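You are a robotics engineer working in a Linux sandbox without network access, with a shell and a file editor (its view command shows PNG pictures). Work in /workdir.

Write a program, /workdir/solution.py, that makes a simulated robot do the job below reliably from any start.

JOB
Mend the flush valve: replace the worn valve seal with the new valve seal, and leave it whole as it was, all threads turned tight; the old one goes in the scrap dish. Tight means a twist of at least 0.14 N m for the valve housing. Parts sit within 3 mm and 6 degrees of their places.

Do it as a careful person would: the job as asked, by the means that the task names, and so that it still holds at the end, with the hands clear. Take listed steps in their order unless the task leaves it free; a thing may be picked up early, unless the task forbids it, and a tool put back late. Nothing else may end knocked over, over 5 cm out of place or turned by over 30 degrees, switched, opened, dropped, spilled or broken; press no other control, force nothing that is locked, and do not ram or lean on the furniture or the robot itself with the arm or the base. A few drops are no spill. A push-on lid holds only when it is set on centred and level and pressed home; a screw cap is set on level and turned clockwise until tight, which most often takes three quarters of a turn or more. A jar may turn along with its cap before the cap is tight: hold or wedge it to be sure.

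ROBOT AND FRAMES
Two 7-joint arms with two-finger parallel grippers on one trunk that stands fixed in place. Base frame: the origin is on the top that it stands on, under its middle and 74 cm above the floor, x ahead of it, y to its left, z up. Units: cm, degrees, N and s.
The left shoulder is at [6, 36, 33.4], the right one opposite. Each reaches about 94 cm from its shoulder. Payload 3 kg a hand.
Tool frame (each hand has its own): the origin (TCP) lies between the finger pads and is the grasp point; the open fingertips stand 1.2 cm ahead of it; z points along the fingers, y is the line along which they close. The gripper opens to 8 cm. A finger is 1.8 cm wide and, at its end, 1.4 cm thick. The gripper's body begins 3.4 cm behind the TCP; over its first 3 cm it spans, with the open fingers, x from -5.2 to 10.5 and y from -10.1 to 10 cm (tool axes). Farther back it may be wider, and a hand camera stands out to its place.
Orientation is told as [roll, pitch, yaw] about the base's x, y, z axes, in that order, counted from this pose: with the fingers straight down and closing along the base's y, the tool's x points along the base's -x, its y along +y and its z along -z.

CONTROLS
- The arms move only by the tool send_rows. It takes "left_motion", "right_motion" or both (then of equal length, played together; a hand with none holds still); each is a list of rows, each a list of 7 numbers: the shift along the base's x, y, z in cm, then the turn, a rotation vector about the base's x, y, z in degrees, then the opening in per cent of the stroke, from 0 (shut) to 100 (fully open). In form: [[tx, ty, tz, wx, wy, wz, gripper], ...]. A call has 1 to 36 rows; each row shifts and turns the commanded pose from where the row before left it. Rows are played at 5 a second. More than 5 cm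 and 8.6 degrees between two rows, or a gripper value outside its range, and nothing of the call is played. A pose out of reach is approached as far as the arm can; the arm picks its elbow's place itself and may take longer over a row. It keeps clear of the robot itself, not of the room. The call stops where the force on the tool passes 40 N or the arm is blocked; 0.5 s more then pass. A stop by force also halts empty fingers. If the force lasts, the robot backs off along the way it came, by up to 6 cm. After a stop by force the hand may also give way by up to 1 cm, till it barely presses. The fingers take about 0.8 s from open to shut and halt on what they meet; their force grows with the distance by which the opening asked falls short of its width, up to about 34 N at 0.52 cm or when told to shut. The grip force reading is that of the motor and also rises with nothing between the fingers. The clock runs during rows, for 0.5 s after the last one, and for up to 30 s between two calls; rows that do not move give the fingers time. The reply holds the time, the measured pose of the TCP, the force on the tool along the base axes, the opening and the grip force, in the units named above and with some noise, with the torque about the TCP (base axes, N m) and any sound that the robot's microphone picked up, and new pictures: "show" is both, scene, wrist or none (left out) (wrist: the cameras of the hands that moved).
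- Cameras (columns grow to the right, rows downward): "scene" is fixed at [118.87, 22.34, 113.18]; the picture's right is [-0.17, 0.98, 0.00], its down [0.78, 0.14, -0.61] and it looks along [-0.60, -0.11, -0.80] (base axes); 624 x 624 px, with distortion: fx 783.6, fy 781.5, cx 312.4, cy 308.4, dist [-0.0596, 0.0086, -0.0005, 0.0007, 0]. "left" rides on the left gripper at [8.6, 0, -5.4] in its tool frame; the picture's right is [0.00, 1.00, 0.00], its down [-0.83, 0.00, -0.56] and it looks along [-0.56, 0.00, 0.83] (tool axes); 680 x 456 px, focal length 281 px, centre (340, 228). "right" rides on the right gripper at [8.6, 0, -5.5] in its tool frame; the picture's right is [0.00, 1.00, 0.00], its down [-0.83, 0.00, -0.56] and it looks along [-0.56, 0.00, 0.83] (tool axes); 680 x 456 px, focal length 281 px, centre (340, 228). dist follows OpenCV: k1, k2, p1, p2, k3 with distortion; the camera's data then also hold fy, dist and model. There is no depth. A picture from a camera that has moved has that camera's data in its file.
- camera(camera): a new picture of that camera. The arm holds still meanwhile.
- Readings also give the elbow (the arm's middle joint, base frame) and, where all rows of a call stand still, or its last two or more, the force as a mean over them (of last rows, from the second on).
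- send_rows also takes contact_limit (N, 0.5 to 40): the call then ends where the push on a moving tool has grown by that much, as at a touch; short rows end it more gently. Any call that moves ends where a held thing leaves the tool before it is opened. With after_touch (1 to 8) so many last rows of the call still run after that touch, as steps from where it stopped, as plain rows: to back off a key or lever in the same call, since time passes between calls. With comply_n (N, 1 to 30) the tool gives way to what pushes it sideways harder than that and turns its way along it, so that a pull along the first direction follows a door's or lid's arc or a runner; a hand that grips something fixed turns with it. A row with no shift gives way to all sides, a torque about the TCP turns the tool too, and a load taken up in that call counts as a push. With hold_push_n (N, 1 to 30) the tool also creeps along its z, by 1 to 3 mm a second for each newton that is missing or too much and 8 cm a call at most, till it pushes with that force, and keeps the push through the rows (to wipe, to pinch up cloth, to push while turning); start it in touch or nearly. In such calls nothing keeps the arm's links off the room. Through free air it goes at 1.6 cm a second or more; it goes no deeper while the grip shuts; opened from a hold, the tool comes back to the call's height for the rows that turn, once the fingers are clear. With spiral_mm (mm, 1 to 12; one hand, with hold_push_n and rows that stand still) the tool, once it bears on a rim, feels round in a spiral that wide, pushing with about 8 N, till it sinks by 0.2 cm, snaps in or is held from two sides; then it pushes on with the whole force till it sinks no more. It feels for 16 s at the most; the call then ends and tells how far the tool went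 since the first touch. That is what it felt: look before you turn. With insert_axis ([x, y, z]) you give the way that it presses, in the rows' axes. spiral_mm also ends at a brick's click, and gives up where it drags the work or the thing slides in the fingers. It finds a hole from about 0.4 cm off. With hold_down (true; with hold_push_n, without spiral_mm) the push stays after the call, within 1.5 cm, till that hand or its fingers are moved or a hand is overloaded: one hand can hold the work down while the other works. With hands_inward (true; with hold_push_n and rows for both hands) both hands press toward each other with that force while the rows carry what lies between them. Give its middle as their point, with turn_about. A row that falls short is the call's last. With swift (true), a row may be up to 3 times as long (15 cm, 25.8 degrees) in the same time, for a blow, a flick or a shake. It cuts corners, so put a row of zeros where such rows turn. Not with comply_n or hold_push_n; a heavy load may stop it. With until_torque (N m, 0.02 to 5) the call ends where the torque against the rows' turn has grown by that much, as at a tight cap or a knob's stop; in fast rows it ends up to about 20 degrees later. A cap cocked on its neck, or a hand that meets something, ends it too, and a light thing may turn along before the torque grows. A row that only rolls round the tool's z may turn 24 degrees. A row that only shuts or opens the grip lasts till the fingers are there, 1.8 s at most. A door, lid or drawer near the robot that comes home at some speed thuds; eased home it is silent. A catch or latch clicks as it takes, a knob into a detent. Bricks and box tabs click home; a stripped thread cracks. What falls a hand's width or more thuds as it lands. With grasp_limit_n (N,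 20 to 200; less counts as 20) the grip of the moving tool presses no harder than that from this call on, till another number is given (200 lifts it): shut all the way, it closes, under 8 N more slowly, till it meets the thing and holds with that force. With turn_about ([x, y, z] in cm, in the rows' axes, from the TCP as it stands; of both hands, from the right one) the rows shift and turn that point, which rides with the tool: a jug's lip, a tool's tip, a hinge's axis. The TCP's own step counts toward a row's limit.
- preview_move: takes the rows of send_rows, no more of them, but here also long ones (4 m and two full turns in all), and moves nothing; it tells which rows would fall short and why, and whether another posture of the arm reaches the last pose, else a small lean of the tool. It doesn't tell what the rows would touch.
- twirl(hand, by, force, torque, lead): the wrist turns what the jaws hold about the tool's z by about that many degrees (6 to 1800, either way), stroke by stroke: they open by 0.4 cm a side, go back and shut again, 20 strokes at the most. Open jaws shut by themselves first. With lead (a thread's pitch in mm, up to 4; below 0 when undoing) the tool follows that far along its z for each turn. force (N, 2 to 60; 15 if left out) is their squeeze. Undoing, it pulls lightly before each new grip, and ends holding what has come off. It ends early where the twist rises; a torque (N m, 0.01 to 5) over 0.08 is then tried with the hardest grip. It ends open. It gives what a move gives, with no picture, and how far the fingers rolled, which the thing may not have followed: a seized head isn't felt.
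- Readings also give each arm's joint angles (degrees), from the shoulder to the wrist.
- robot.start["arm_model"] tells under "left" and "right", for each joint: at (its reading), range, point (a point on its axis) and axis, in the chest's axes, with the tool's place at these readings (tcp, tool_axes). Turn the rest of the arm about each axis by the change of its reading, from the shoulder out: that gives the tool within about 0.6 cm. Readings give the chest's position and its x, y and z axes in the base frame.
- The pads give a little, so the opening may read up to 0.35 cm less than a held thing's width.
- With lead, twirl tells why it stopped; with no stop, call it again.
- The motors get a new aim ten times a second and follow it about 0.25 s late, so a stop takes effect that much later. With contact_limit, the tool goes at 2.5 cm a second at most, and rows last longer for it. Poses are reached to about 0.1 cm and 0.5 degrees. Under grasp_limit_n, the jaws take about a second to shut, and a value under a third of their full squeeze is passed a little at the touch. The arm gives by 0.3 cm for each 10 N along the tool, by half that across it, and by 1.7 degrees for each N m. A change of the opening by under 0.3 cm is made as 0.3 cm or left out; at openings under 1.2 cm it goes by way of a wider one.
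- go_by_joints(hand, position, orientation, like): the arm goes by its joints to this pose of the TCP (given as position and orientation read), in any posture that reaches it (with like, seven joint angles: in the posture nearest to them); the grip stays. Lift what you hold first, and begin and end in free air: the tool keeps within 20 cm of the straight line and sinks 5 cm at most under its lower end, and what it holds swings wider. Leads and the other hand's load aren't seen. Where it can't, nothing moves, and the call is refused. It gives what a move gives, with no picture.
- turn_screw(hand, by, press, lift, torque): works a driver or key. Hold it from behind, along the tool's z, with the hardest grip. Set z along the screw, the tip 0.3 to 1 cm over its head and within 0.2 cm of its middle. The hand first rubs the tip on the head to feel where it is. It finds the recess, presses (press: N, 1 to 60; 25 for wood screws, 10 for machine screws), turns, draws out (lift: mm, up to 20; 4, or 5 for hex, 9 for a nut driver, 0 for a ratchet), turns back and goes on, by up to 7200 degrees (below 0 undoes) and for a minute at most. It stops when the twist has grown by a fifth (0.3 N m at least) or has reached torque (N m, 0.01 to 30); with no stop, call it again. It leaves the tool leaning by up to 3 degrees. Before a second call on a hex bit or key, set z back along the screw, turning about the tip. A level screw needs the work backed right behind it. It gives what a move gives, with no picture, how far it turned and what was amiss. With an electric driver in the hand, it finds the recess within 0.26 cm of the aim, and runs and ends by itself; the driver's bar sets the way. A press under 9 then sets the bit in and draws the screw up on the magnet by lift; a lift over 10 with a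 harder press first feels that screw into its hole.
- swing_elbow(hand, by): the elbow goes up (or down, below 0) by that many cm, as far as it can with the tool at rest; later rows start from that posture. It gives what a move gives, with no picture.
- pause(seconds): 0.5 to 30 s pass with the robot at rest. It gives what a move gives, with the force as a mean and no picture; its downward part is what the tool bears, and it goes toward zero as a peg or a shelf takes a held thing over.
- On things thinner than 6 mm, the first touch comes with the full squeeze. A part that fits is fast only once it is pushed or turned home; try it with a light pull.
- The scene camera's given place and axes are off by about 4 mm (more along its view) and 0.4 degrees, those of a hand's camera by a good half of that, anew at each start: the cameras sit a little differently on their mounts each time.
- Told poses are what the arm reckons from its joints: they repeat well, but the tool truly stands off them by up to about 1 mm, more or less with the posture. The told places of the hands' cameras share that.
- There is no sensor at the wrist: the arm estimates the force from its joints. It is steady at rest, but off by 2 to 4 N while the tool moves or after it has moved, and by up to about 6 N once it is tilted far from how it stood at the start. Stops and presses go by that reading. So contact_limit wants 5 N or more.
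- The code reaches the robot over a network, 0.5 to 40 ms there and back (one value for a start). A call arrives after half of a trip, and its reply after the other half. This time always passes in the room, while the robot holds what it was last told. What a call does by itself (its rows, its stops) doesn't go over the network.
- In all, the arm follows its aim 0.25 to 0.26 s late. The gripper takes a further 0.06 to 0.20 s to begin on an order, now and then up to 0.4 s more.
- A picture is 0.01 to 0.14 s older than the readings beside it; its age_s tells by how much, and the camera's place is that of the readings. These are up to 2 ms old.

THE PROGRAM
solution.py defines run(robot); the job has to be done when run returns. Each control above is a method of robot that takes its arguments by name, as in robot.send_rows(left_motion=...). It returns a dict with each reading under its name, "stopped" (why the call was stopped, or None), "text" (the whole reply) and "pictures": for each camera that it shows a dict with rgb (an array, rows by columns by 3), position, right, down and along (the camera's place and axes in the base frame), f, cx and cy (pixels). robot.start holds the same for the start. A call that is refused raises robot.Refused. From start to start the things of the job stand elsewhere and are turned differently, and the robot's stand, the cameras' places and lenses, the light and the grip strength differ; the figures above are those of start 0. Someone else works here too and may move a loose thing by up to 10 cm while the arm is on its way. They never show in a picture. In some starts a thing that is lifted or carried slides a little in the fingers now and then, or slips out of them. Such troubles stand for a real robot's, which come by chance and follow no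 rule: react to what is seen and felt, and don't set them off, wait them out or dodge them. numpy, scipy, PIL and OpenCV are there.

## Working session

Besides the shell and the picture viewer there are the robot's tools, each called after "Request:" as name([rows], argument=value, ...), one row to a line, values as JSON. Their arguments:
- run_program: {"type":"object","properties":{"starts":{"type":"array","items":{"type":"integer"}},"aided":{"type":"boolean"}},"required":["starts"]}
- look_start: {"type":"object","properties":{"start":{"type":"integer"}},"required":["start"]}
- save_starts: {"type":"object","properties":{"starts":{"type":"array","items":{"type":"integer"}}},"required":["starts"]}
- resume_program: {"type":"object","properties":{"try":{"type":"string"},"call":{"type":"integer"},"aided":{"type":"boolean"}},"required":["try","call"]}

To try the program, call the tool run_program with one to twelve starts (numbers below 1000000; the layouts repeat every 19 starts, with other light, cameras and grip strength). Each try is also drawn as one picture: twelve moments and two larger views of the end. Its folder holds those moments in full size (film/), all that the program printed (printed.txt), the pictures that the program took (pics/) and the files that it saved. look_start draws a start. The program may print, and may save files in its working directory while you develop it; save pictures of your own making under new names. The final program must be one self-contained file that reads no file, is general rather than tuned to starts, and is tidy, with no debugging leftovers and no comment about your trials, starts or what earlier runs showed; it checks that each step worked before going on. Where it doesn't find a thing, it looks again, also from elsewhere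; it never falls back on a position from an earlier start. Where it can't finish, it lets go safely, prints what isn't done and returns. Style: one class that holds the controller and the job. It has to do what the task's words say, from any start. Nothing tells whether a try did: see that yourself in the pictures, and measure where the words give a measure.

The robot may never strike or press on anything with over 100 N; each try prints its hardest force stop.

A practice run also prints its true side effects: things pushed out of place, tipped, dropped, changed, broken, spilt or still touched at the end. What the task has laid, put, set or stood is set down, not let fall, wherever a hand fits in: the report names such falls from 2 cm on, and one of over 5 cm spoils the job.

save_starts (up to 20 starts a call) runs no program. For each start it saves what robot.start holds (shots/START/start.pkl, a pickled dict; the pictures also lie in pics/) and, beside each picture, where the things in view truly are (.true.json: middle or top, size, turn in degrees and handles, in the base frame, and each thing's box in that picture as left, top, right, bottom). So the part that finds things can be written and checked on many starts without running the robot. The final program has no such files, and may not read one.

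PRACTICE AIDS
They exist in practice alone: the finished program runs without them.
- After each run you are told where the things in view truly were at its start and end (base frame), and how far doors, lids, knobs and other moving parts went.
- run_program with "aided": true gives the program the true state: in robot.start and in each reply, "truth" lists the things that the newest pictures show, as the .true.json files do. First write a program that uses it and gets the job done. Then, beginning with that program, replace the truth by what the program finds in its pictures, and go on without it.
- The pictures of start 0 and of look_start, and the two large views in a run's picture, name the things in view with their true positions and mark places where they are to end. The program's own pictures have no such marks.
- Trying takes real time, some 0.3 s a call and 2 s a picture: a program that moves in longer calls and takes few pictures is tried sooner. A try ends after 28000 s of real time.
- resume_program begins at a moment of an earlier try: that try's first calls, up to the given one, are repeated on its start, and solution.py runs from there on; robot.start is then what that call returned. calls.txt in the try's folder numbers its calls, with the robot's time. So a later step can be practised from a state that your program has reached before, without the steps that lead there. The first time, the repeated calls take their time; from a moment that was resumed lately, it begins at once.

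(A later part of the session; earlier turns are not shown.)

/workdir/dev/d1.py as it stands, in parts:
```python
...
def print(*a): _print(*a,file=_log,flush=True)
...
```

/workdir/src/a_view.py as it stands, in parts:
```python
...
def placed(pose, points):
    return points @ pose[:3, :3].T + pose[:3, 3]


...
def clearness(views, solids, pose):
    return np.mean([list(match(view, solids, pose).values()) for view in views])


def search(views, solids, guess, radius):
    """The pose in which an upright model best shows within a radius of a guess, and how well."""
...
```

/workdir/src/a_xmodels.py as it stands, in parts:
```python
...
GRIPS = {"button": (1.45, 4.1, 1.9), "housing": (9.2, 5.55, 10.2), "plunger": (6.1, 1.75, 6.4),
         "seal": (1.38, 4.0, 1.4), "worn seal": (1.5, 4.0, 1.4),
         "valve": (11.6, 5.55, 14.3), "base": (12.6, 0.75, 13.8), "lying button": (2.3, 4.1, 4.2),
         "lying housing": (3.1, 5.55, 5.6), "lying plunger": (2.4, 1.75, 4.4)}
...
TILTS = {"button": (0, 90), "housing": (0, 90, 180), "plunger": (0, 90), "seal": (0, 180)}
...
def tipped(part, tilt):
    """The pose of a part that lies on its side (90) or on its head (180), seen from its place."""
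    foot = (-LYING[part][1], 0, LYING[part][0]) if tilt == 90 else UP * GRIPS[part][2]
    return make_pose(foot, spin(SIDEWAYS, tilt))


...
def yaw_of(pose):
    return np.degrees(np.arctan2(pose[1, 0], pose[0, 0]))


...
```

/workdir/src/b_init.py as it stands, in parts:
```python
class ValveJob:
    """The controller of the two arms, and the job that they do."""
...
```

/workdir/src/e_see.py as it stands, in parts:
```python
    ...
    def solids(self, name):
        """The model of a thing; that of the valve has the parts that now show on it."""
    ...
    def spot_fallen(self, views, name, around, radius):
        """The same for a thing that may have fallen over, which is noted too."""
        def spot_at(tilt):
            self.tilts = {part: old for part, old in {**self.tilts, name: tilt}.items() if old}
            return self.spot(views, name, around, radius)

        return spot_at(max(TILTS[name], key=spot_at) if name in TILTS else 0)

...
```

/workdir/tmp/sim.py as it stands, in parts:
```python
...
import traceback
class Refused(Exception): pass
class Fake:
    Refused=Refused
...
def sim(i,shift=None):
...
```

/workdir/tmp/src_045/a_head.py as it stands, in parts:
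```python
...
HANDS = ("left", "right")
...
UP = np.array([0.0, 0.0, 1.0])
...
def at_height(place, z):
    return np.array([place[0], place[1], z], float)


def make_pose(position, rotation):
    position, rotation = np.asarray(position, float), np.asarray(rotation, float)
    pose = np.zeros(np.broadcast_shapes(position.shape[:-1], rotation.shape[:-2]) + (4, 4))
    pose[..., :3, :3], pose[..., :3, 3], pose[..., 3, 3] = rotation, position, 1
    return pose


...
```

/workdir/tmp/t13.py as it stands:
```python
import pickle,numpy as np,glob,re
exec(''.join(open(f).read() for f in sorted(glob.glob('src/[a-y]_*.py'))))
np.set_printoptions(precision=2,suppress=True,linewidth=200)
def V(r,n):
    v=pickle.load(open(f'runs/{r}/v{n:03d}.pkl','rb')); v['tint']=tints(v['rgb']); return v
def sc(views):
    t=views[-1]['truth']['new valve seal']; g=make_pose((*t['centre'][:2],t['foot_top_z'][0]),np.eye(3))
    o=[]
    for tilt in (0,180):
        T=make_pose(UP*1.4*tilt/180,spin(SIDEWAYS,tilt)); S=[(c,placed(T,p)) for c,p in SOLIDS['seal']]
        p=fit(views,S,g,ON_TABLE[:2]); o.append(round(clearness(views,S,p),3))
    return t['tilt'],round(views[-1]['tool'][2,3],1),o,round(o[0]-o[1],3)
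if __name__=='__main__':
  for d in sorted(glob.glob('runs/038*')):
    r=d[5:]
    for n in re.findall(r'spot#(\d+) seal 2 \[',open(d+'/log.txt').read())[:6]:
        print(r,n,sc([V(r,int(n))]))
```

```bash
cd /workdir && cat dev/d1.py dev/x1.py tmp/ed.py tmp/out.sh tmp/vw.py tmp/sims.sh; ls tmp dev runs | head -150
```

```text
import pickle, time, glob, traceback
np.set_printoptions(precision=2,suppress=True,linewidth=200)
_log=open('log.txt','w'); _print=print
def print(*a): _print(*a,file=_log,flush=True)
TRUE={"valve":"valve base","seal":"new valve seal","worn seal":"worn valve seal","plunger":"valve plunger","housing":"valve housing","button":"flush button","dish":"scrap dish"}
class Proxy:
    def __init__(s,robot): s.r=robot; s.start=robot.start; s.Refused=robot.Refused; s.n=0; s.truth={}; s.upd(robot.start)
    def upd(s,r):
        for t in (r.get('truth') or []):
            if t['name'] not in s.truth or 'foot_top_z' in t: s.truth[t['name']]=t
    def __getattr__(s,k):
        def f(**a):
            try: r=getattr(s.r,k)(**a)
            except s.Refused as e: print('  REFUSED',k,str(e)[:200]); raise
            s.n+=1; s.upd(r)
            if k=='preview_move':
                if 'short' in r['text']: print('  PREVIEW',r['text'][:300])
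            elif k!='camera':
                h='left' if 'left_motion' in a or a.get('hand')=='left' else 'right'
                ex=' '.join(l for l in r['text'].split('\n') if not l.startswith(("left_","right_","chest","clock","left joints","right joints","stops so","head pan")))
                o={x:(np.round(y).astype(int).tolist() if x=='like' else y) for x,y in a.items() if not x.endswith(('motion','position','orientation','hand'))}
                print(f"   .{s.n} {r['clock']:.0f}s {h[0]} {len(a.get(h+'_motion',[]))} {o or ''} p{r[h+'_position']} o{r[h+'_orientation']} f{r[h+'_force']} tz{r[h+'_ft_torque'][2]} w{r[h+'_gripper_width']} {ex[:260]}")
            return r
        return f
class Dev(ValveJob):
    def tr(s,name):
        t=s.robot.truth.get(TRUE.get(name))
        if not t or 'foot_top_z' not in t: return None
        return np.array([*t['centre'][:2],t['foot_top_z'][0]]),t['yaw'],t['tilt']
    def snap(s,hand):
        v=super().snap(hand)
        pickle.dump(dict({k:x for k,x in v.items() if k!='tint'},truth=dict(s.robot.truth),things=dict(s.things),stack=dict(s.stack),loads=pickle.loads(pickle.dumps(s.loads)),width=s.width(hand)),open(f'v{s.robot.n:03d}.pkl','wb'))
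        return v
    def spot(s,views,name,around,radius):
        ok=super().spot(views,name,around,radius)
        t=s.tr(name)
        if ok: print(f'  spot#{s.robot.n}',name,radius,s.place(name),round(yaw_of(s.things[name]),1),*(('err',s.place(name)-t[0],'yaw',t[1],'tilt',t[2]) if t else ()))
        else: print(f'  spot#{s.robot.n}',name,radius,'NOT FOUND',t)
        return ok
    def showload(s,view,tag):
        l=s.loads[view['hand']]; p=view['tool']@l['grip']; t=s.tr(l['name'])
        print(f'  {tag}#{s.robot.n}',l['name'],p[:3,3],'up',p[:2,2],*(('err',p[:3,3]-t[0],'yaw',round(yaw_of(p)),t[1],'tilt',t[2]) if t else ()))
    def learn_load(s,view): super().learn_load(view); s.showload(view,'learn')
    def check_load(s,view): super().check_load(view); s.showload(view,'check')
    def stroke(s,h,d,p,r):
        a=super().stroke(h,d,p,r); print('  stroke',d,p,'along',round(a,1),'screwed',round(s.screwed),'housing',s.tr('housing')); return a
    def change_posture(s,o):
        print('  POSTURE',o['hand'],s.joints(o['hand']),'->',np.round(o['trace'][0])); r=super().change_posture(o); print("  ->",s.joints(o["hand"]),r); return r
    def key(s,r): return (r['clock'],*r['left_joint angles'],*r['right_joint angles'])
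    def save(s,k):
        pickle.dump((s.key(s.reading),k,s.robot.n,s.robot.truth,{a:b for a,b in s.__dict__.items() if a not in('robot','reading')}),open(f'state_{k}.pkl','wb'))
        pickle.dump(dict(s.__dict__,robot=None,reading={a:b for a,b in s.reading.items() if a!='pictures'}),open(f'full_{k}.pkl','wb'))
    def recover(s):
        pickle.dump(dict(s.__dict__,robot=None,reading={a:b for a,b in s.reading.items() if a!='pictures'}),open(f'full_r{s.robot.n}.pkl','wb')); super().recover()
def run(robot):
    p=Proxy(robot); first=0
    if robot.start['clock']>0:
        j=Dev.__new__(Dev); j.robot=p; j.reading=dict(robot.start); best=None
        for f in sorted(glob.glob('/workdir/runs/*/state_*.pkl'))[::-1][:150]:
            d=pickle.load(open(f,'rb')); e=np.abs(np.subtract(d[0],j.key(robot.start)))[1:].max()+.1*abs(d[0][0]-robot.start['clock'])
            if best is None or e<best[0]: best=(e,f,d)
        print('resume',best[:2]); _,first,p.n,p.truth,state=best[2]; j.lost=[]; j.shunned=[]; j.dice=np.random.default_rng(0); j.__dict__.update(state)
    else: j=Dev(p)
    if 'main' in globals(): return main(j)
    for k,(title,step) in enumerate(j.steps()):
        if k<first: continue
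        j.save(k); print('STEP',k,title,'call',p.n,'t',j.reading['clock'])
        try: ok=j.carry_out(step)
        except Exception:
            print(traceback.format_exc()); _print(traceback.format_exc()[-300:]); ok=False
        if not ok: _print('FAILED',title); print('FAILED',title); break
    for c in ('scene','left','right'): p.camera(camera=c)
    print('END',*[(n,*j.tr(n)) for n in TRUE if j.tr(n)])
def main(j):
    for name in ('housing','plunger','button','seal'):
        hand=j.pick(name,lambda: j.lift_option(name))
        a=j.aim[hand]; away=a[:3,3]-j.place('valve'); away[2]=0; away/=np.linalg.norm(away); side=np.cross(UP,away)
        j.move(hand,shifted(a,UP*6-side*8))
        j.loads[hand]=None
        rows=[[*(side*3),0,0,0,0]]*2+[[*(side*3),0,0,0,100]]*4
        j.opening[hand]=100; j.note(hand,j.robot.send_rows(**{hand+'_motion':np.round(rows,3).tolist()})); j.aim[hand]=j.pose(hand)
        j.robot.pause(seconds=2)
        j.robot.camera(camera='scene'); t=j.tr(name); print('DROPPED',name,a[:3,3],t,j.robot.truth.get('valve float'))
        j.things[name]=make_pose(at_height(t[0],0),np.eye(3))
        for z,lean in ((34,34),(16,0)):
            if j.goes_to(hand,hand_pose(at_height(t[0],z),AZIMUTHS,lean)): j.snap(hand); print('  view',j.robot.n,j.robot.truth[TRUE[name]])
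    j.save(20)
def rep(p,a,b,n=1):
    p='/workdir/'+(p if '/' in p else 'src/'+p+'.py'); s=open(p).read()
    assert s.count(a)>=1,('missing',p,a[:60])
    assert n!=1 or s.count(a)==1,('twice',p,a[:60])
    open(p,'w').write(s.replace(a,b))
def redo(p,name,b):
    """replace a whole function/method"""
    import re
    p='/workdir/'+(p if '/' in p else 'src/'+p+'.py'); s=open(p).read()
    m=re.search(r'^( *)def '+name+r'\(.*?(?=^\1?(?:def |class |# -----)|^[A-Z_]+ = |\Z)',s,re.S|re.M); assert m,name
    ind=m.group(1); start=m.start()
    lines=s[start:].split('\n'); k=1
    while k<len(lines) and (not lines[k].strip() or lines[k].startswith(ind+' ')): k+=1
    while not lines[k-1].strip(): k-=1
    new=s[:start]+(b.strip('\n')+'\n' if b.strip() else '')+'\n'.join(lines[k+(0 if b.strip() else 1):])
    open(p,'w').write(new)
#!/bin/bash
# out.sh run_dir_name [from step] [all]
d=/workdir/runs/$1; f=$d/log.txt
awk -v s="STEP ${2:-0} " 'index($0,s)==1{p=1} p' $f | grep -v "^  File\|^    [a-z~^ ]\|^Traceback" | { if [ -n "$3" ]; then cat; else grep -v "^   \.[0-9]"; fi; } | sed 's/stopped in row \([0-9]*\).*got/STOP\1/; s/, /,/g; s/  */ /g' | cut -c1-${W:-200}; tail -1 $d/calls.txt
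import sys,pickle,cv2,numpy as np
# vw.py out cols run:n[:x0,y0,x1,y1] ...
ims=[]
for a in sys.argv[3:]:
    p=a.split(':'); v=pickle.load(open(f'runs/{p[0]}/v{int(p[1]):03d}.pkl','rb')); im=v['rgb'][:,:,::-1]
    if len(p)>2:
        x0,y0,x1,y1=map(int,p[2].split(',')); im=im[y0:y1,x0:x1]
    im=cv2.resize(im,(600,int(600*im.shape[0]/im.shape[1])),interpolation=cv2.INTER_CUBIC).copy()
    cv2.putText(im,a,(5,15),0,.5,(0,255,0),1); ims.append(im)
c=int(sys.argv[2]); H=max(i.shape[0] for i in ims)
ims=[np.pad(i,((0,H-i.shape[0]),(0,0),(0,0))) for i in ims]
while len(ims)%c: ims.append(ims[0]*0)
cv2.imwrite(sys.argv[1],np.vstack([np.hstack(ims[i:i+c]) for i in range(0,len(ims),c)]))
#!/bin/bash
cd /workdir; export OMP_NUM_THREADS=1 OPENBLAS_NUM_THREADS=1
(python3 tmp/sim.py ${1:-0 1 2 3 4 5 6 7 8} > tmp/s1.txt 2>&1 &  python3 tmp/sim.py ${2:-9 10 11 12 13 14 15 16 17 18} > tmp/s2.txt 2>&1; wait); cat tmp/s1.txt tmp/s2.txt | grep -v "posture  .*\] $" | uniq | cut -c1-160 | awk '/^   down/{printf "%s;", $0; next} {print}' | sed 's/  */ /g; s/ lean 0//g; s/down //g'
dev:
d1.py
e1.py
e10.py
e11.py
e12.py
e13.py
e14.py
e15.py
e16.py
e17.py
e2.py
e3.py
e4.py
e5.py
e6.py
e7.py
e8.py
e9.py
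kin.py
s1.py
x1.py
xlib.py

runs:
002_start0
003_start0
004_start16
005_start16
006_start16
007_start16
008_start16
009_start16
010_start16
011_start16
012_start16
013_start16
014_start16
015_start16
016_start16
017_start16
018_start16
019_start16
020_start0
020_start15
021_start1
021_start2
021_start3
021_start4
021_start5
021_start6
021_start7
021_start8
021_start9
022_start10
022_start11
022_start12
022_start13
022_start14
022_start16
022_start17
022_start18
023_start16
024_start1
024_start16
025_start16
026_start16
027_start16
028_start16
029_start16
030_start16
031_start0
031_start1
031_start14
031_start2
031_start4
031_start7
032_start1
032_start14
032_start15
032_start2
032_start5
032_start7
033_start21
033_start22
033_start24
033_start27
033_start28
033_start30
033_start31
033_start37
034_start30
035_start30
036_start30
037_start30
038_start24
038_start37
038_start38
038_start39
038_start41
038_start42
038_start44
038_start45
038_start48
038_start51
038_start54
038_start55
039_start42
040_start42
041_start42
042_start42
043_start51
044_start54
045_start44

tmp:
D.pkl
a.png
build.sh
cam.py
col.py
col2.py
col3.py
e1.py
e2.py
e3.py
e4.py
e5.py
ed.py
lay.py
leaf.png
m.png
m0.png
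m1.png
m15.png
m2.png
m3.png
mont.py
o.png
out.sh
p5.py
pad.py
pad2.py
pad3.py
pad4.py
pads.pkl
plan1.py
plan2.py
plan3.py
plan4.py
```

```bash
cd /workdir && cat runs/044_start54/log.txt | cut -c1-220 | grep -v "^   \.[0-9]" ; cat runs/045_start44/log.txt | cut -c1-220 | grep -v "^   \.[0-9]"; tail -3 runs/044_start54/calls.txt runs/045_start44/calls.txt; ls runs/044_start54
```

```text
resume (np.float64(0.0), '/workdir/runs/038_start54/state_6.pkl')
  spot#218 housing 2 [63.05 14.85  0.  ] 59.9 err [-0.05  0.05  0.  ] yaw 142.0 tilt 0
  spot#221 housing 2 [62.99 14.95  0.  ] 59.9 err [-0.11  0.15  0.  ] yaw 142.0 tilt 0
  learn#226 housing [63.13 14.95  0.  ] up [-0. -0.] err [0.03 0.15 0.  ] yaw 60 142.0 tilt 0
DROPPED housing [62.92 14.94 21.16] (array([55.9, 41.2, -1.2]), -168.0, 90) {'name': 'valve float', 'centre': [63.0, -7.6, 1.8], 'size': [4.4, 4.4, 2.6], 'yaw': 31.0, 'tilt': 0, 'foot_top_z': [0.5, 3.1]}
  view 234 {'name': 'valve housing', 'centre': [55.9, 41.2, 2.9], 'size': [5.7, 5.7, 10.2], 'yaw': -168.0, 'tilt': 90, 'foot_top_z': [-1.2, 6.9]}
  view 237 {'name': 'valve housing', 'centre': [55.9, 41.2, 2.9], 'size': [5.7, 5.7, 10.2], 'yaw': -168.0, 'tilt': 90, 'foot_top_z': [-1.2, 6.9]}
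  spot#240 plunger 2 [63.   -7.63  0.  ] 30.5 err [-0.   -0.03  0.  ] yaw 34.0 tilt 0
  spot#243 plunger 2 [63.02 -7.54  0.  ] 30.5 err [0.02 0.06 0.  ] yaw 34.0 tilt 0
  learn#248 plunger [63.   -7.53 -0.  ] up [-0.  0.] err [-0.    0.17 -0.  ] yaw 31 34.0 tilt 0
DROPPED plunger [63.05 -7.52 18.11] (array([62.8, -6.6,  0. ]), 34.0, 0) {'name': 'valve float', 'centre': [62.8, -6.6, 1.8], 'size': [4.4, 4.4, 2.6], 'yaw': 22.0, 'tilt': 0, 'foot_top_z': [0.5, 3.1]}
  view 256 {'name': 'valve plunger', 'centre': [62.8, -6.6, 3.2], 'size': [4.2, 4.0, 6.4], 'yaw': 34.0, 'tilt': 0, 'foot_top_z': [0.0, 6.4]}
  view 259 {'name': 'valve plunger', 'centre': [62.8, -6.6, 3.2], 'size': [4.2, 4.0, 6.4], 'yaw': 34.0, 'tilt': 0, 'foot_top_z': [0.0, 6.4]}
  spot#262 button 2 [56.8   2.77  0.  ] 60.0 err [ 0.   -0.03  0.  ] yaw 60.0 tilt 0
  spot#265 button 2 [56.86  2.85  0.  ] 60.0 err [0.06 0.05 0.  ] yaw 60.0 tilt 0
  learn#270 button [56.91  3.    0.  ] up [0. 0.] err [0.11 0.2  0.  ] yaw 60 60.0 tilt 0
DROPPED button [56.83  2.89 13.46] (array([55.5,  0.3, -0.6]), -4.0, 86) {'name': 'valve float', 'centre': [62.8, -6.6, 1.8], 'size': [4.4, 4.4, 2.6], 'yaw': 22.0, 'tilt': 0, 'foot_top_z': [0.5, 3.1]}
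  view 278 {'name': 'flush button', 'centre': [55.5, 0.3, 2.1], 'size': [4.2, 4.2, 1.9], 'yaw': -4.0, 'tilt': 86, 'foot_top_z': [-0.6, 4.8]}
  view 281 {'name': 'flush button', 'centre': [55.5, 0.3, 2.1], 'size': [4.2, 4.2, 1.9], 'yaw': -4.0, 'tilt': 86, 'foot_top_z': [-0.6, 4.8]}
  spot#286 seal 2 [ 39.54 -35.25   0.4 ] 0.0 err [-0.06 -0.05  0.  ] yaw 62.0 tilt 0
  spot#289 seal 2 [ 39.53 -35.24   0.4 ] 0.0 err [-0.07 -0.04  0.  ] yaw 62.0 tilt 0
  learn#294 seal [ 39.37 -35.41   0.4 ] up [-0.  0.] err [-0.13 -0.11 -0.  ] yaw 0 66.0 tilt 0
DROPPED seal [ 39.61 -35.21  13.87] (array([ 40.1, -35.6,   0.4]), 67.0, 0) {'name': 'valve float', 'centre': [62.8, -6.6, 1.8], 'size': [4.4, 4.4, 2.6], 'yaw': 22.0, 'tilt': 0, 'foot_top_z': [0.5, 3.1]}
  view 302 {'name': 'new valve seal', 'centre': [40.1, -35.6, 1.1], 'size': [4.6, 4.4, 1.4], 'yaw': 67.0, 'tilt': 0, 'foot_top_z': [0.4, 1.8]}
  view 305 {'name': 'new valve seal', 'centre': [40.1, -35.6, 1.1], 'size': [4.6, 4.4, 1.4], 'yaw': 67.0, 'tilt': 0, 'foot_top_z': [0.4, 1.8]}
resume (np.float64(51.43), '/workdir/runs/038_start45/state_6.pkl')
  POSTURE left [ 17.2  47.7  56.5 127.4 -65.   43.2 -60.1] -> [-54. -37.  -3. 135.  -2.  82. -41.]
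  -> [-54.9 -36.9  -2.  134.5  -1.3  82.4 -41.4] True
  POSTURE right [ 18.   23.2   9.2 105.6  -4.6  51.6 -30.3] -> [ 28.  23.  -2. 106.   1.  51. -49.]
  -> [ 25.7  22.6   1.  106.   -0.5  51.2 -48. ] True
  spot#230 housing 2 NOT FOUND (array([ 34.8, -25.4,   0. ]), 117.0, 0)
  spot#230 housing 14 NOT FOUND (array([ 34.8, -25.4,   0. ]), 117.0, 0)
  spot#233 housing 23 NOT FOUND (array([ 34.8, -25.4,   0. ]), 117.0, 0)
  spot#236 housing 31 [ 35.45 -25.73   0.  ] 120.0 err [ 0.65 -0.33  0.  ] yaw 117.0 tilt 0
  spot#239 housing 2 [ 34.43 -25.95   0.  ] 120.0 err [-0.37 -0.55  0.  ] yaw 117.0 tilt 0
  spot#242 housing 2 [ 34.44 -25.9    0.  ] 120.0 err [-0.36 -0.5   0.  ] yaw 117.0 tilt 0
  learn#247 housing [ 34.37 -26.32   0.  ] up [-0.  0.] err [-0.43 -0.52  0.  ] yaw 120 117.0 tilt 2
  learn#251 housing [ 34.41 -26.81   0.  ] up [-0. -0.] err [-0.39 -0.51  0.  ] yaw 120 116.0 tilt 0
DROPPED housing [ 34.54 -26.35  21.18] (array([ 36.4, -18.2,  -1. ]), 172.0, 90) {'name': 'valve float', 'centre': [60.2, -3.0, 1.8], 'size': [4.4, 4.4, 2.6], 'yaw': 61.0, 'tilt': 0, 'foot_top_z': [0.5, 3.1]}
  view 259 {'name': 'valve housing', 'centre': [36.4, -18.2, 2.9], 'size': [5.7, 5.7, 10.2], 'yaw': 172.0, 'tilt': 90, 'foot_top_z': [-1.0, 6.8]}
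  spot#264 plunger 2 NOT FOUND (array([60.2, -3. ,  0. ]), 65.0, 0)
  spot#264 plunger 14 [60.19 -3.08  0.  ] 150.0 err [-0.01 -0.08  0.  ] yaw 65.0 tilt 0
  spot#267 plunger 2 [60.24 -2.92  0.  ] 150.0 err [0.04 0.08 0.  ] yaw 65.0 tilt 0
  spot#270 plunger 2 [60.22 -2.88  0.  ] 150.0 err [0.02 0.12 0.  ] yaw 65.0 tilt 0
  learn#275 plunger [60.3  -2.76 -0.  ] up [-0.  0.] err [ 0.    0.04 -0.  ] yaw 150 65.0 tilt 0
DROPPED plunger [60.24 -2.77 18.07] (array([59.3, -2. ,  0. ]), 65.0, 0) {'name': 'valve float', 'centre': [59.3, -2.0, 1.8], 'size': [4.4, 4.4, 2.6], 'yaw': 61.0, 'tilt': 0, 'foot_top_z': [0.5, 3.1]}
  view 283 {'name': 'valve plunger', 'centre': [59.3, -2.0, 3.2], 'size': [4.2, 4.0, 6.4], 'yaw': 65.0, 'tilt': 0, 'foot_top_z': [0.0, 6.4]}
  view 286 {'name': 'valve plunger', 'centre': [59.3, -2.0, 3.2], 'size': [4.2, 4.0, 6.4], 'yaw': 65.0, 'tilt': 0, 'foot_top_z': [0.0, 6.4]}
  spot#291 button 2 NOT FOUND (array([57.7,  9.3,  0. ]), 91.0, 0)
  spot#291 button 14 [58.31  9.1   0.  ] 120.1 err [ 0.61 -0.2   0.  ] yaw 91.0 tilt 0
  spot#296 button 2 [57.73  9.41  0.  ] 120.1 err [0.03 0.11 0.  ] yaw 91.0 tilt 0
  spot#299 button 2 [57.77  9.41  0.  ] 120.1 err [0.07 0.11 0.  ] yaw 91.0 tilt 0
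  learn#304 button [57.81  9.58  0.  ] up [0. 0.] err [0.01 0.18 0.  ] yaw 120 91.0 tilt 0
DROPPED button [57.75  9.39 13.52] (array([58.6,  6.8,  0. ]), 109.0, 0) {'name': 'valve float', 'centre': [59.3, -2.0, 1.8], 'size': [4.4, 4.4, 2.6], 'yaw': 61.0, 'tilt': 0, 'foot_top_z': [0.5, 3.1]}
  view 312 {'name': 'flush button', 'centre': [58.6, 6.8, 1.0], 'size': [4.2, 4.2, 1.9], 'yaw': 109.0, 'tilt': 0, 'foot_top_z': [0.0, 1.9]}
  view 315 {'name': 'flush button', 'centre': [58.6, 6.8, 1.0], 'size': [4.2, 4.2, 1.9], 'yaw': 109.0, 'tilt': 0, 'foot_top_z': [0.0, 1.9]}
  POSTURE right [  7.3 -56.8 -41.  131.9 -33.7  95.9 -82. ] -> [ 83. -37. -88. 155. -59.  45. -89.]
  -> [ 82.3 -29.3 -86.  155.6 -51.6  38.6 -93.6] True
  spot#323 seal 2 NOT FOUND (array([ 16.9, -14.5,   0.4]), 31.0, 0)
  spot#323 seal 14 NOT FOUND (array([ 16.9, -14.5,   0.4]), 31.0, 0)
  spot#327 seal 23 NOT FOUND (array([ 16.9, -14.5,   0.4]), 31.0, 0)
  spot#330 seal 31 [ 17.21 -15.29   0.4 ] 0.0 err [ 0.31 -0.79  0.  ] yaw 31.0 tilt 0
calls.txt
film
film.png
full_20.pkl
log.txt
pics
printed.txt
solution.py
state_20.pkl
v218.pkl
v221.pkl
v226.pkl
v234.pkl
v237.pkl
v240.pkl
v243.pkl
v248.pkl
v256.pkl
v259.pkl
v262.pkl
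v265.pkl
v270.pkl
v278.pkl
v281.pkl
v286.pkl
v289.pkl
v294.pkl
v302.pkl
v305.pkltail: option used in invalid context -- 3
```

```bash
cd /workdir && tail -n 3 runs/044_start54/calls.txt; head -n 3 runs/044_start54/calls.txt; wc -l runs/044_start54/calls.txt; cat tmp/p5.py | head -50; python3 - <<'E'
import sys; sys.path.insert(0,'tmp'); from ed import *
rep('dev/d1.py',"[::-1][:150]","[::-1]")
rep('dev/d1.py',"j.lost=[]; j.shunned=[];","j.lost=[]; j.shunned=[]; j.tilts={}; j.markings=None;")
rep('tmp/sim.py',"class Refused(Exception): pass","class Refused(Exception): pass\nmarkings=lambda v,p: None")
E
```

```text
303 476.9 s send_rows
304 476.9 s preview_move
305 476.9 s camera
1 1.6 s send_rows
2 2.9 s send_rows
3 8.4 s send_rows
305 runs/044_start54/calls.txt
import types
exec(open('tmp/v0.py').read())
exec(''.join(open(f).read() for f in sorted(glob.glob('src/[b-y]_*.py'))))
def make(i):
    s=pickle.load(open(f'shots/{i}/start.pkl','rb'))
    j=ValveJob(types.SimpleNamespace(start=s))
    M={h:calib(i,h) for h in HANDS}
    V=[load(f'surv/{i}/{h}{k}.pkl',M) for h in HANDS for k in range(3)]
    for n in("valve","seal","dish"): assert j.spot(V,n,(35,0),55)
    j.things['tray']=j.home=j.things['seal']; j.chart(V)
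    j.reading.update(pickle.load(open(f'surv/{i}/scene.pkl','rb'))['state'])
    j.resting={h:j.standing(h) for h in HANDS}
    return j
if __name__=='__main__':
  for i in map(int,sys.argv[1:] or range(19)):
    j=make(i); t=time.time(); V=j.place('valve')
    o=f'{i} V {V[:2]} room {j.elbow_room(V):.1f}'
    for p in('button','worn seal'):
        r=j.pairing(p,V); o+=f' | {p[:4]} '+(f"H {r[0]['hand']} {AZIMUTHS[r[0]['number']]:.0f} {r[0]['margin']:.1f} {r[1]['margin']:.1f}" if r else '-')
    s=j.seal_option(); o+=' | seal '+(f"{s['hand']} lean {stance(s['path'][0])[1]:.0f} m {s['margin']:.1f}" if s else 'NONE')
    c=j.carry_option('seal',shifted(j.things['valve'],UP*3.4)); o+=' direct '+str(c and c['hand'])
    print(o,'t',round(time.time()-t,1))
```

```bash
cd /workdir && cat > tmp/t14.py <<'E'
exec(open('tmp/t13.py').read().split("def sc(")[0])
import time
def J(v):
    j=ValveJob.__new__(ValveJob); j.things=dict(v['things']); j.tilts={}; j.stack=v['stack']; j.loads=dict.fromkeys(HANDS); return j
TRUE={"valve":"valve base","seal":"new valve seal","worn seal":"worn valve seal","plunger":"valve plunger","housing":"valve housing","button":"flush button","dish":"scrap dish"}
def test(r,n,name,radius,off=(0,0)):
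    v=V(r,n); j=J(v); t=v['truth'][TRUE[name]]; around=np.add(t['centre'][:2],off)
    j.things[name]=make_pose(at_height(around,0),np.eye(3)); t0=time.time()
    sc={}
    for tilt in TILTS[name]:
        j.tilts={name:tilt} if tilt else {}
        sc[tilt]=round(search([v],j.solids(name),j.things[name],radius)[1],2)
    j.tilts={}; t0=time.time()
    s=j.spot_fallen([v],name,around,radius)
    p=j.things[name]@(tipped(name,j.tilts[name]) if name in j.tilts else np.eye(4)); c=placed(p,UP*GRIPS[name][2]/2)
    print(r,n,name,sc,j.tilts,round(s,2),c,'yaw',round(yaw_of(j.things[name])),'| true',t['centre'],t['yaw'],t['tilt'],'t',round(time.time()-t0,1))
if __name__=='__main__':
  for r,n,name in [('044_start54',234,'housing'),('044_start54',237,'housing'),('045_start44',259,'housing'),('044_start54',278,'button'),('044_start54',281,'button'),('045_start44',312,'button'),('045_start44',315,'button'),('044_start54',256,'plunger'),('044_start54',259,'plunger'),('044_start54',302,'seal'),('044_start54',305,'seal'),('038_start41',321,'seal'),('038_start41',324,'seal'),('044_start54',218,'housing'),('044_start54',221,'housing')]:
    test(r,n,name,23,(6,-5)); test(r,n,name,3,(0.4,.3))
E
python3 tmp/t14.py; python3 tmp/vw.py tmp/o.png 3 044_start54:234 044_start54:237 045_start44:259 044_start54:278 044_start54:281 045_start44:315
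```

```text
044_start54 234 housing {0: np.float32(0.51), 90: np.float32(0.29), 180: np.float32(0.44)} {} 0.51 [55.46 39.58  5.1 ] yaw 0 | true [55.9, 41.2, 2.9] -168.0 90 t 0.1
044_start54 234 housing {0: np.float32(0.51), 90: np.float32(0.82), 180: np.float32(0.44)} {'housing': 90} 0.82 [55.71 41.3   2.8 ] yaw 102 | true [55.9, 41.2, 2.9] -168.0 90 t 0.2
044_start54 237 housing {0: np.float32(0.18), 90: np.float32(0.27), 180: np.float32(0.09)} {} 0.0 [61.9 36.2  5.1] yaw 0 | true [55.9, 41.2, 2.9] -168.0 90 t 0.1
044_start54 237 housing {0: np.float32(0.13), 90: np.float32(0.63), 180: np.float32(0.14)} {'housing': 90} 0.63 [55.83 41.28  2.8 ] yaw 101 | true [55.9, 41.2, 2.9] -168.0 90 t 0.2
045_start44 259 housing {0: np.float32(0.54), 90: np.float32(0.95), 180: np.float32(0.49)} {'housing': 90} 0.95 [ 36.44 -18.91   2.8 ] yaw 82 | true [36.4, -18.2, 2.9] 172.0 90 t 0.1
045_start44 259 housing {0: np.float32(0.54), 90: np.float32(0.95), 180: np.float32(0.52)} {'housing': 90} 0.95 [ 36.44 -18.91   2.8 ] yaw 82 | true [36.4, -18.2, 2.9] 172.0 90 t 0.1
044_start54 278 button {0: np.float32(0.19), 90: np.float32(0.38)} {} 0.0 [61.5  -4.7   0.95] yaw 0 | true [55.5, 0.3, 2.1] -4.0 86 t 0.2
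044_start54 278 button {0: np.float32(0.48), 90: np.float32(0.95)} {'button': 90} 0.95 [55.46  0.41  2.08] yaw 74 | true [55.5, 0.3, 2.1] -4.0 86 t 0.1
044_start54 281 button {0: np.float32(0.46), 90: np.float32(0.62)} {'button': 90} 0.62 [55.6   0.51  2.08] yaw 75 | true [55.5, 0.3, 2.1] -4.0 86 t 0.2
044_start54 281 button {0: np.float32(0.46), 90: np.float32(0.62)} {'button': 90} 0.62 [55.6   0.51  2.08] yaw 75 | true [55.5, 0.3, 2.1] -4.0 86 t 0.1
045_start44 312 button {0: np.float32(0.95), 90: np.float32(0.52)} {} 0.95 [58.6   6.72  0.95] yaw 93 | true [58.6, 6.8, 1.0] 109.0 0 t 0.2
045_start44 312 button {0: np.float32(0.95), 90: np.float32(0.58)} {} 0.95 [58.6   6.72  0.95] yaw 88 | true [58.6, 6.8, 1.0] 109.0 0 t 0.1
045_start44 315 button {0: np.float32(0.21), 90: np.float32(0.63)} {'button': 90} 0.63 [58.57  7.13  2.08] yaw 102 | true [58.6, 6.8, 1.0] 109.0 0 t 0.3
045_start44 315 button {0: np.float32(0.79), 90: np.float32(0.63)} {} 0.79 [58.65  6.82  0.95] yaw 102 | true [58.6, 6.8, 1.0] 109.0 0 t 0.1
044_start54 256 plunger {0: np.float32(0.86), 90: np.float32(0.02)} {} 0.86 [62.77 -6.51  3.2 ] yaw 0 | true [62.8, -6.6, 3.2] 34.0 0 t 0.5
044_start54 256 plunger {0: np.float32(0.86), 90: np.float32(0.29)} {} 0.86 [62.77 -6.51  3.2 ] yaw 0 | true [62.8, -6.6, 3.2] 34.0 0 t 0.2
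044_start54 259 plunger {0: np.float32(0.84), 90: np.float32(0.08)} {} 0.84 [62.84 -6.65  3.2 ] yaw 0 | true [62.8, -6.6, 3.2] 34.0 0 t 0.6
044_start54 259 plunger {0: np.float32(0.84), 90: np.float32(0.3)} {} 0.84 [62.84 -6.65  3.2 ] yaw 0 | true [62.8, -6.6, 3.2] 34.0 0 t 0.2
044_start54 302 seal {0: np.float32(0.95), 180: np.float32(0.95)} {} 0.95 [ 40.14 -35.71   1.1 ] yaw 0 | true [40.1, -35.6, 1.1] 67.0 0 t 0.1
044_start54 302 seal {0: np.float32(0.95), 180: np.float32(0.95)} {} 0.95 [ 40.14 -35.71   1.1 ] yaw 0 | true [40.1, -35.6, 1.1] 67.0 0 t 0.1
044_start54 305 seal {0: np.float32(0.94), 180: np.float32(0.94)} {} 0.95 [ 40.03 -35.65   1.1 ] yaw 0 | true [40.1, -35.6, 1.1] 67.0 0 t 0.1
044_start54 305 seal {0: np.float32(0.94), 180: np.float32(0.94)} {} 0.95 [ 40.03 -35.65   1.1 ] yaw 0 | true [40.1, -35.6, 1.1] 67.0 0 t 0.1
038_start41 321 seal {0: np.float32(0.81), 180: np.float32(0.92)} {'seal': 180} 0.92 [ 40.15 -17.38   0.7 ] yaw 0 | true [40.2, -17.4, 0.7] 55.0 180 t 0.1
038_start41 321 seal {0: np.float32(0.81), 180: np.float32(0.92)} {'seal': 180} 0.92 [ 40.15 -17.38   0.7 ] yaw 0 | true [40.2, -17.4, 0.7] 55.0 180 t 0.1
038_start41 324 seal {0: np.float32(0.66), 180: np.float32(0.89)} {'seal': 180} 0.89 [ 40.16 -17.42   0.7 ] yaw 0 | true [40.2, -17.4, 0.7] 55.0 180 t 0.1
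038_start41 324 seal {0: np.float32(0.66), 180: np.float32(0.89)} {'seal': 180} 0.89 [ 40.16 -17.42   0.7 ] yaw 0 | true [40.2, -17.4, 0.7] 55.0 180 t 0.1
044_start54 218 housing {0: np.float32(0.6), 90: np.float32(0.2), 180: np.float32(0.47)} {} 0.6 [63.05 14.85  5.1 ] yaw 0 | true [63.1, 14.8, 5.1] 142.0 0 t 0.1
044_start54 218 housing {0: np.float32(0.6), 90: np.float32(0.23), 180: np.float32(0.47)} {} 0.6 [63.05 14.85  5.1 ] yaw 0 | true [63.1, 14.8, 5.1] 142.0 0 t 0.1
044_start54 221 housing {0: np.float32(0.59), 90: np.float32(0.3), 180: np.float32(0.3)} {} 0.59 [62.99 14.95  5.1 ] yaw 0 | true [63.1, 14.8, 5.1] 142.0 0 t 0.1
044_start54 221 housing {0: np.float32(0.59), 90: np.float32(0.3), 180: np.float32(0.3)} {} 0.59 [62.99 14.95  5.1 ] yaw 0 | true [63.1, 14.8, 5.1] 142.0 0 t 0.1
```

View /workdir/tmp/o.png

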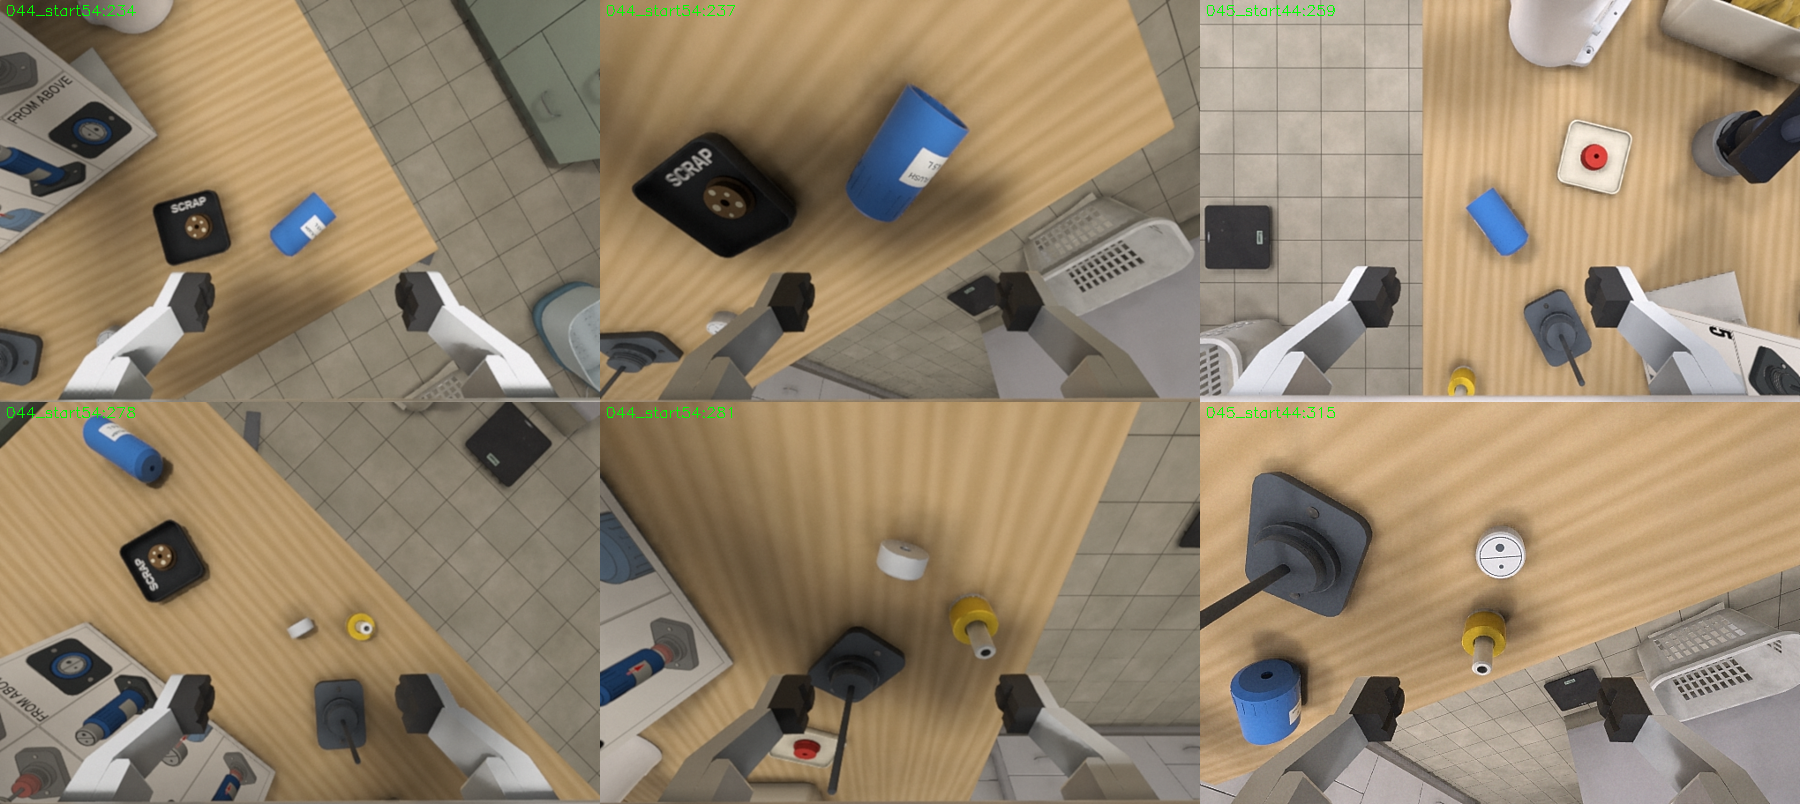

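```bash
cd /workdir && cat > tmp/t15.py <<'E'
exec(open('tmp/t14.py').read().split("if __name__=='__main__':\n  for r,n")[0])
import inspect
def dbg(r,n,name,tilt,radius,off):
    v=V(r,n); j=J(v); t=v['truth'][TRUE[name]]; around=np.add(t['centre'][:2],off); j.tilts={name:tilt} if tilt else {}
    global fit
    f0=fit
    def f(views,solids,pose,fr,reach=1.5):
        p=f0(views,solids,pose,fr,reach); m=solids[0][1].mean(0)
        print('  seed',placed(pose,m)[:2],round(yaw_of(pose)),'->',placed(p,m)[:2],round(yaw_of(p)),round(clearness(views,solids,p),2)); return p
    fit=f; t0=time.process_time(); search([v],j.solids(name),make_pose(at_height(around,0),np.eye(3)),radius); fit=f0; print(t['centre'],time.process_time()-t0)
dbg('044_start54',234,'housing',90,23,(6,-5)); dbg('044_start54',278,'button',90,23,(6,-5)); dbg('045_start44',315,'button',0,23,(6,-5))
E
python3 tmp/t15.py
```

```text
  seed [61.43 36.2 ] 0 -> [60.21 38.58] 2 0.28
  seed [56.83 38.8 ] 0 -> [55.09 38.43] 9 0.28
  seed [56.83 38.8 ] 45 -> [55.1 38.4] 10 0.28
  seed [56.83 38.8 ] 90 -> [56.58 36.87] 101 0.3
  seed [56.83 38.8 ] 135 -> [56.58 37.14] 102 0.31
  seed [56.58 37.14] 102 -> [56.6  36.86] 101 0.29
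[55.9, 41.2, 2.9] 0.05305157100000002
  seed [61.75 -4.7 ] 0 -> [62.84 -6.2 ] 20 0.38
  seed [ 74.75 -27.7 ] 0 -> [ 72.91 -27.65] -8 0.22
  seed [ 74.75 -27.7 ] 45 -> [ 73.44 -27.28] 67 0.14
  seed [ 74.75 -27.7 ] 90 -> [ 73.27 -27.52] 90 0.16
  seed [ 74.75 -27.7 ] 135 -> [ 72.83 -27.24] 146 0.16
  seed [ 81.95 -11.7 ] 0 -> [ 82.48 -11.26] 2 0.02
  seed [ 81.95 -11.7 ] 45 -> [ 82.2  -11.87] 41 0.01
  seed [ 81.95 -11.7 ] 90 -> [ 82.38 -11.31] 87 0.01
  seed [ 81.95 -11.7 ] 135 -> [ 82.11 -11.01] 137 0.02
  seed [ 84.35 -17.3 ] 0 -> [ 84.27 -17.81] 2 0.0
  seed [ 84.35 -17.3 ] 45 -> [ 84.48 -17.39] 45 0.01
  seed [ 84.35 -17.3 ] 90 -> [ 84.97 -17.83] 93 0.03
  seed [ 84.35 -17.3 ] 135 -> [ 84.86 -17.74] 135 0.01
  seed [ 83.55 -25.3 ] 0 -> [ 83.11 -25.9 ] -5 0.02
  seed [ 83.55 -25.3 ] 45 -> [ 83.36 -25.15] 49 0.01
  seed [ 83.55 -25.3 ] 90 -> [ 83.06 -25.28] 94 0.03
  seed [ 83.55 -25.3 ] 135 -> [ 83.35 -25.59] 131 0.02
  seed [82.75 -7.7 ] 0 -> [82.95 -7.55] -5 0.01
  seed [82.75 -7.7 ] 45 -> [82.6  -7.56] 46 0.01
  seed [82.75 -7.7 ] 90 -> [83.14 -7.04] 94 0.03
  seed [82.75 -7.7 ] 135 -> [82.48 -7.45] 137 0.01
  seed [62.84 -6.2 ] 20 -> [62.86 -6.2 ] 19 0.38
[55.5, 0.3, 2.1] 0.14901604699999993
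  seed [64.6  1.8] 0 -> [64.67  1.74] 0 0.0
  seed [ 80.  -21.2] 0 -> [ 79.   -19.78] 0 0.21
  seed [87.2  2. ] 0 -> [86.53  1.72] 0 0.05
  seed [ 85.6 -21.2] 0 -> [ 85.6 -21.2] 0 0.0
  seed [83.2 -2.8] 0 -> [82.79 -2.42] 0 0.04
  seed [87.2 -6. ] 0 -> [88.05 -6.06] 0 0.08
  seed [ 79.   -19.78] 0 -> [ 79.   -19.79] 0 0.21
[58.6, 6.8, 1.0] 0.05224678999999999
```

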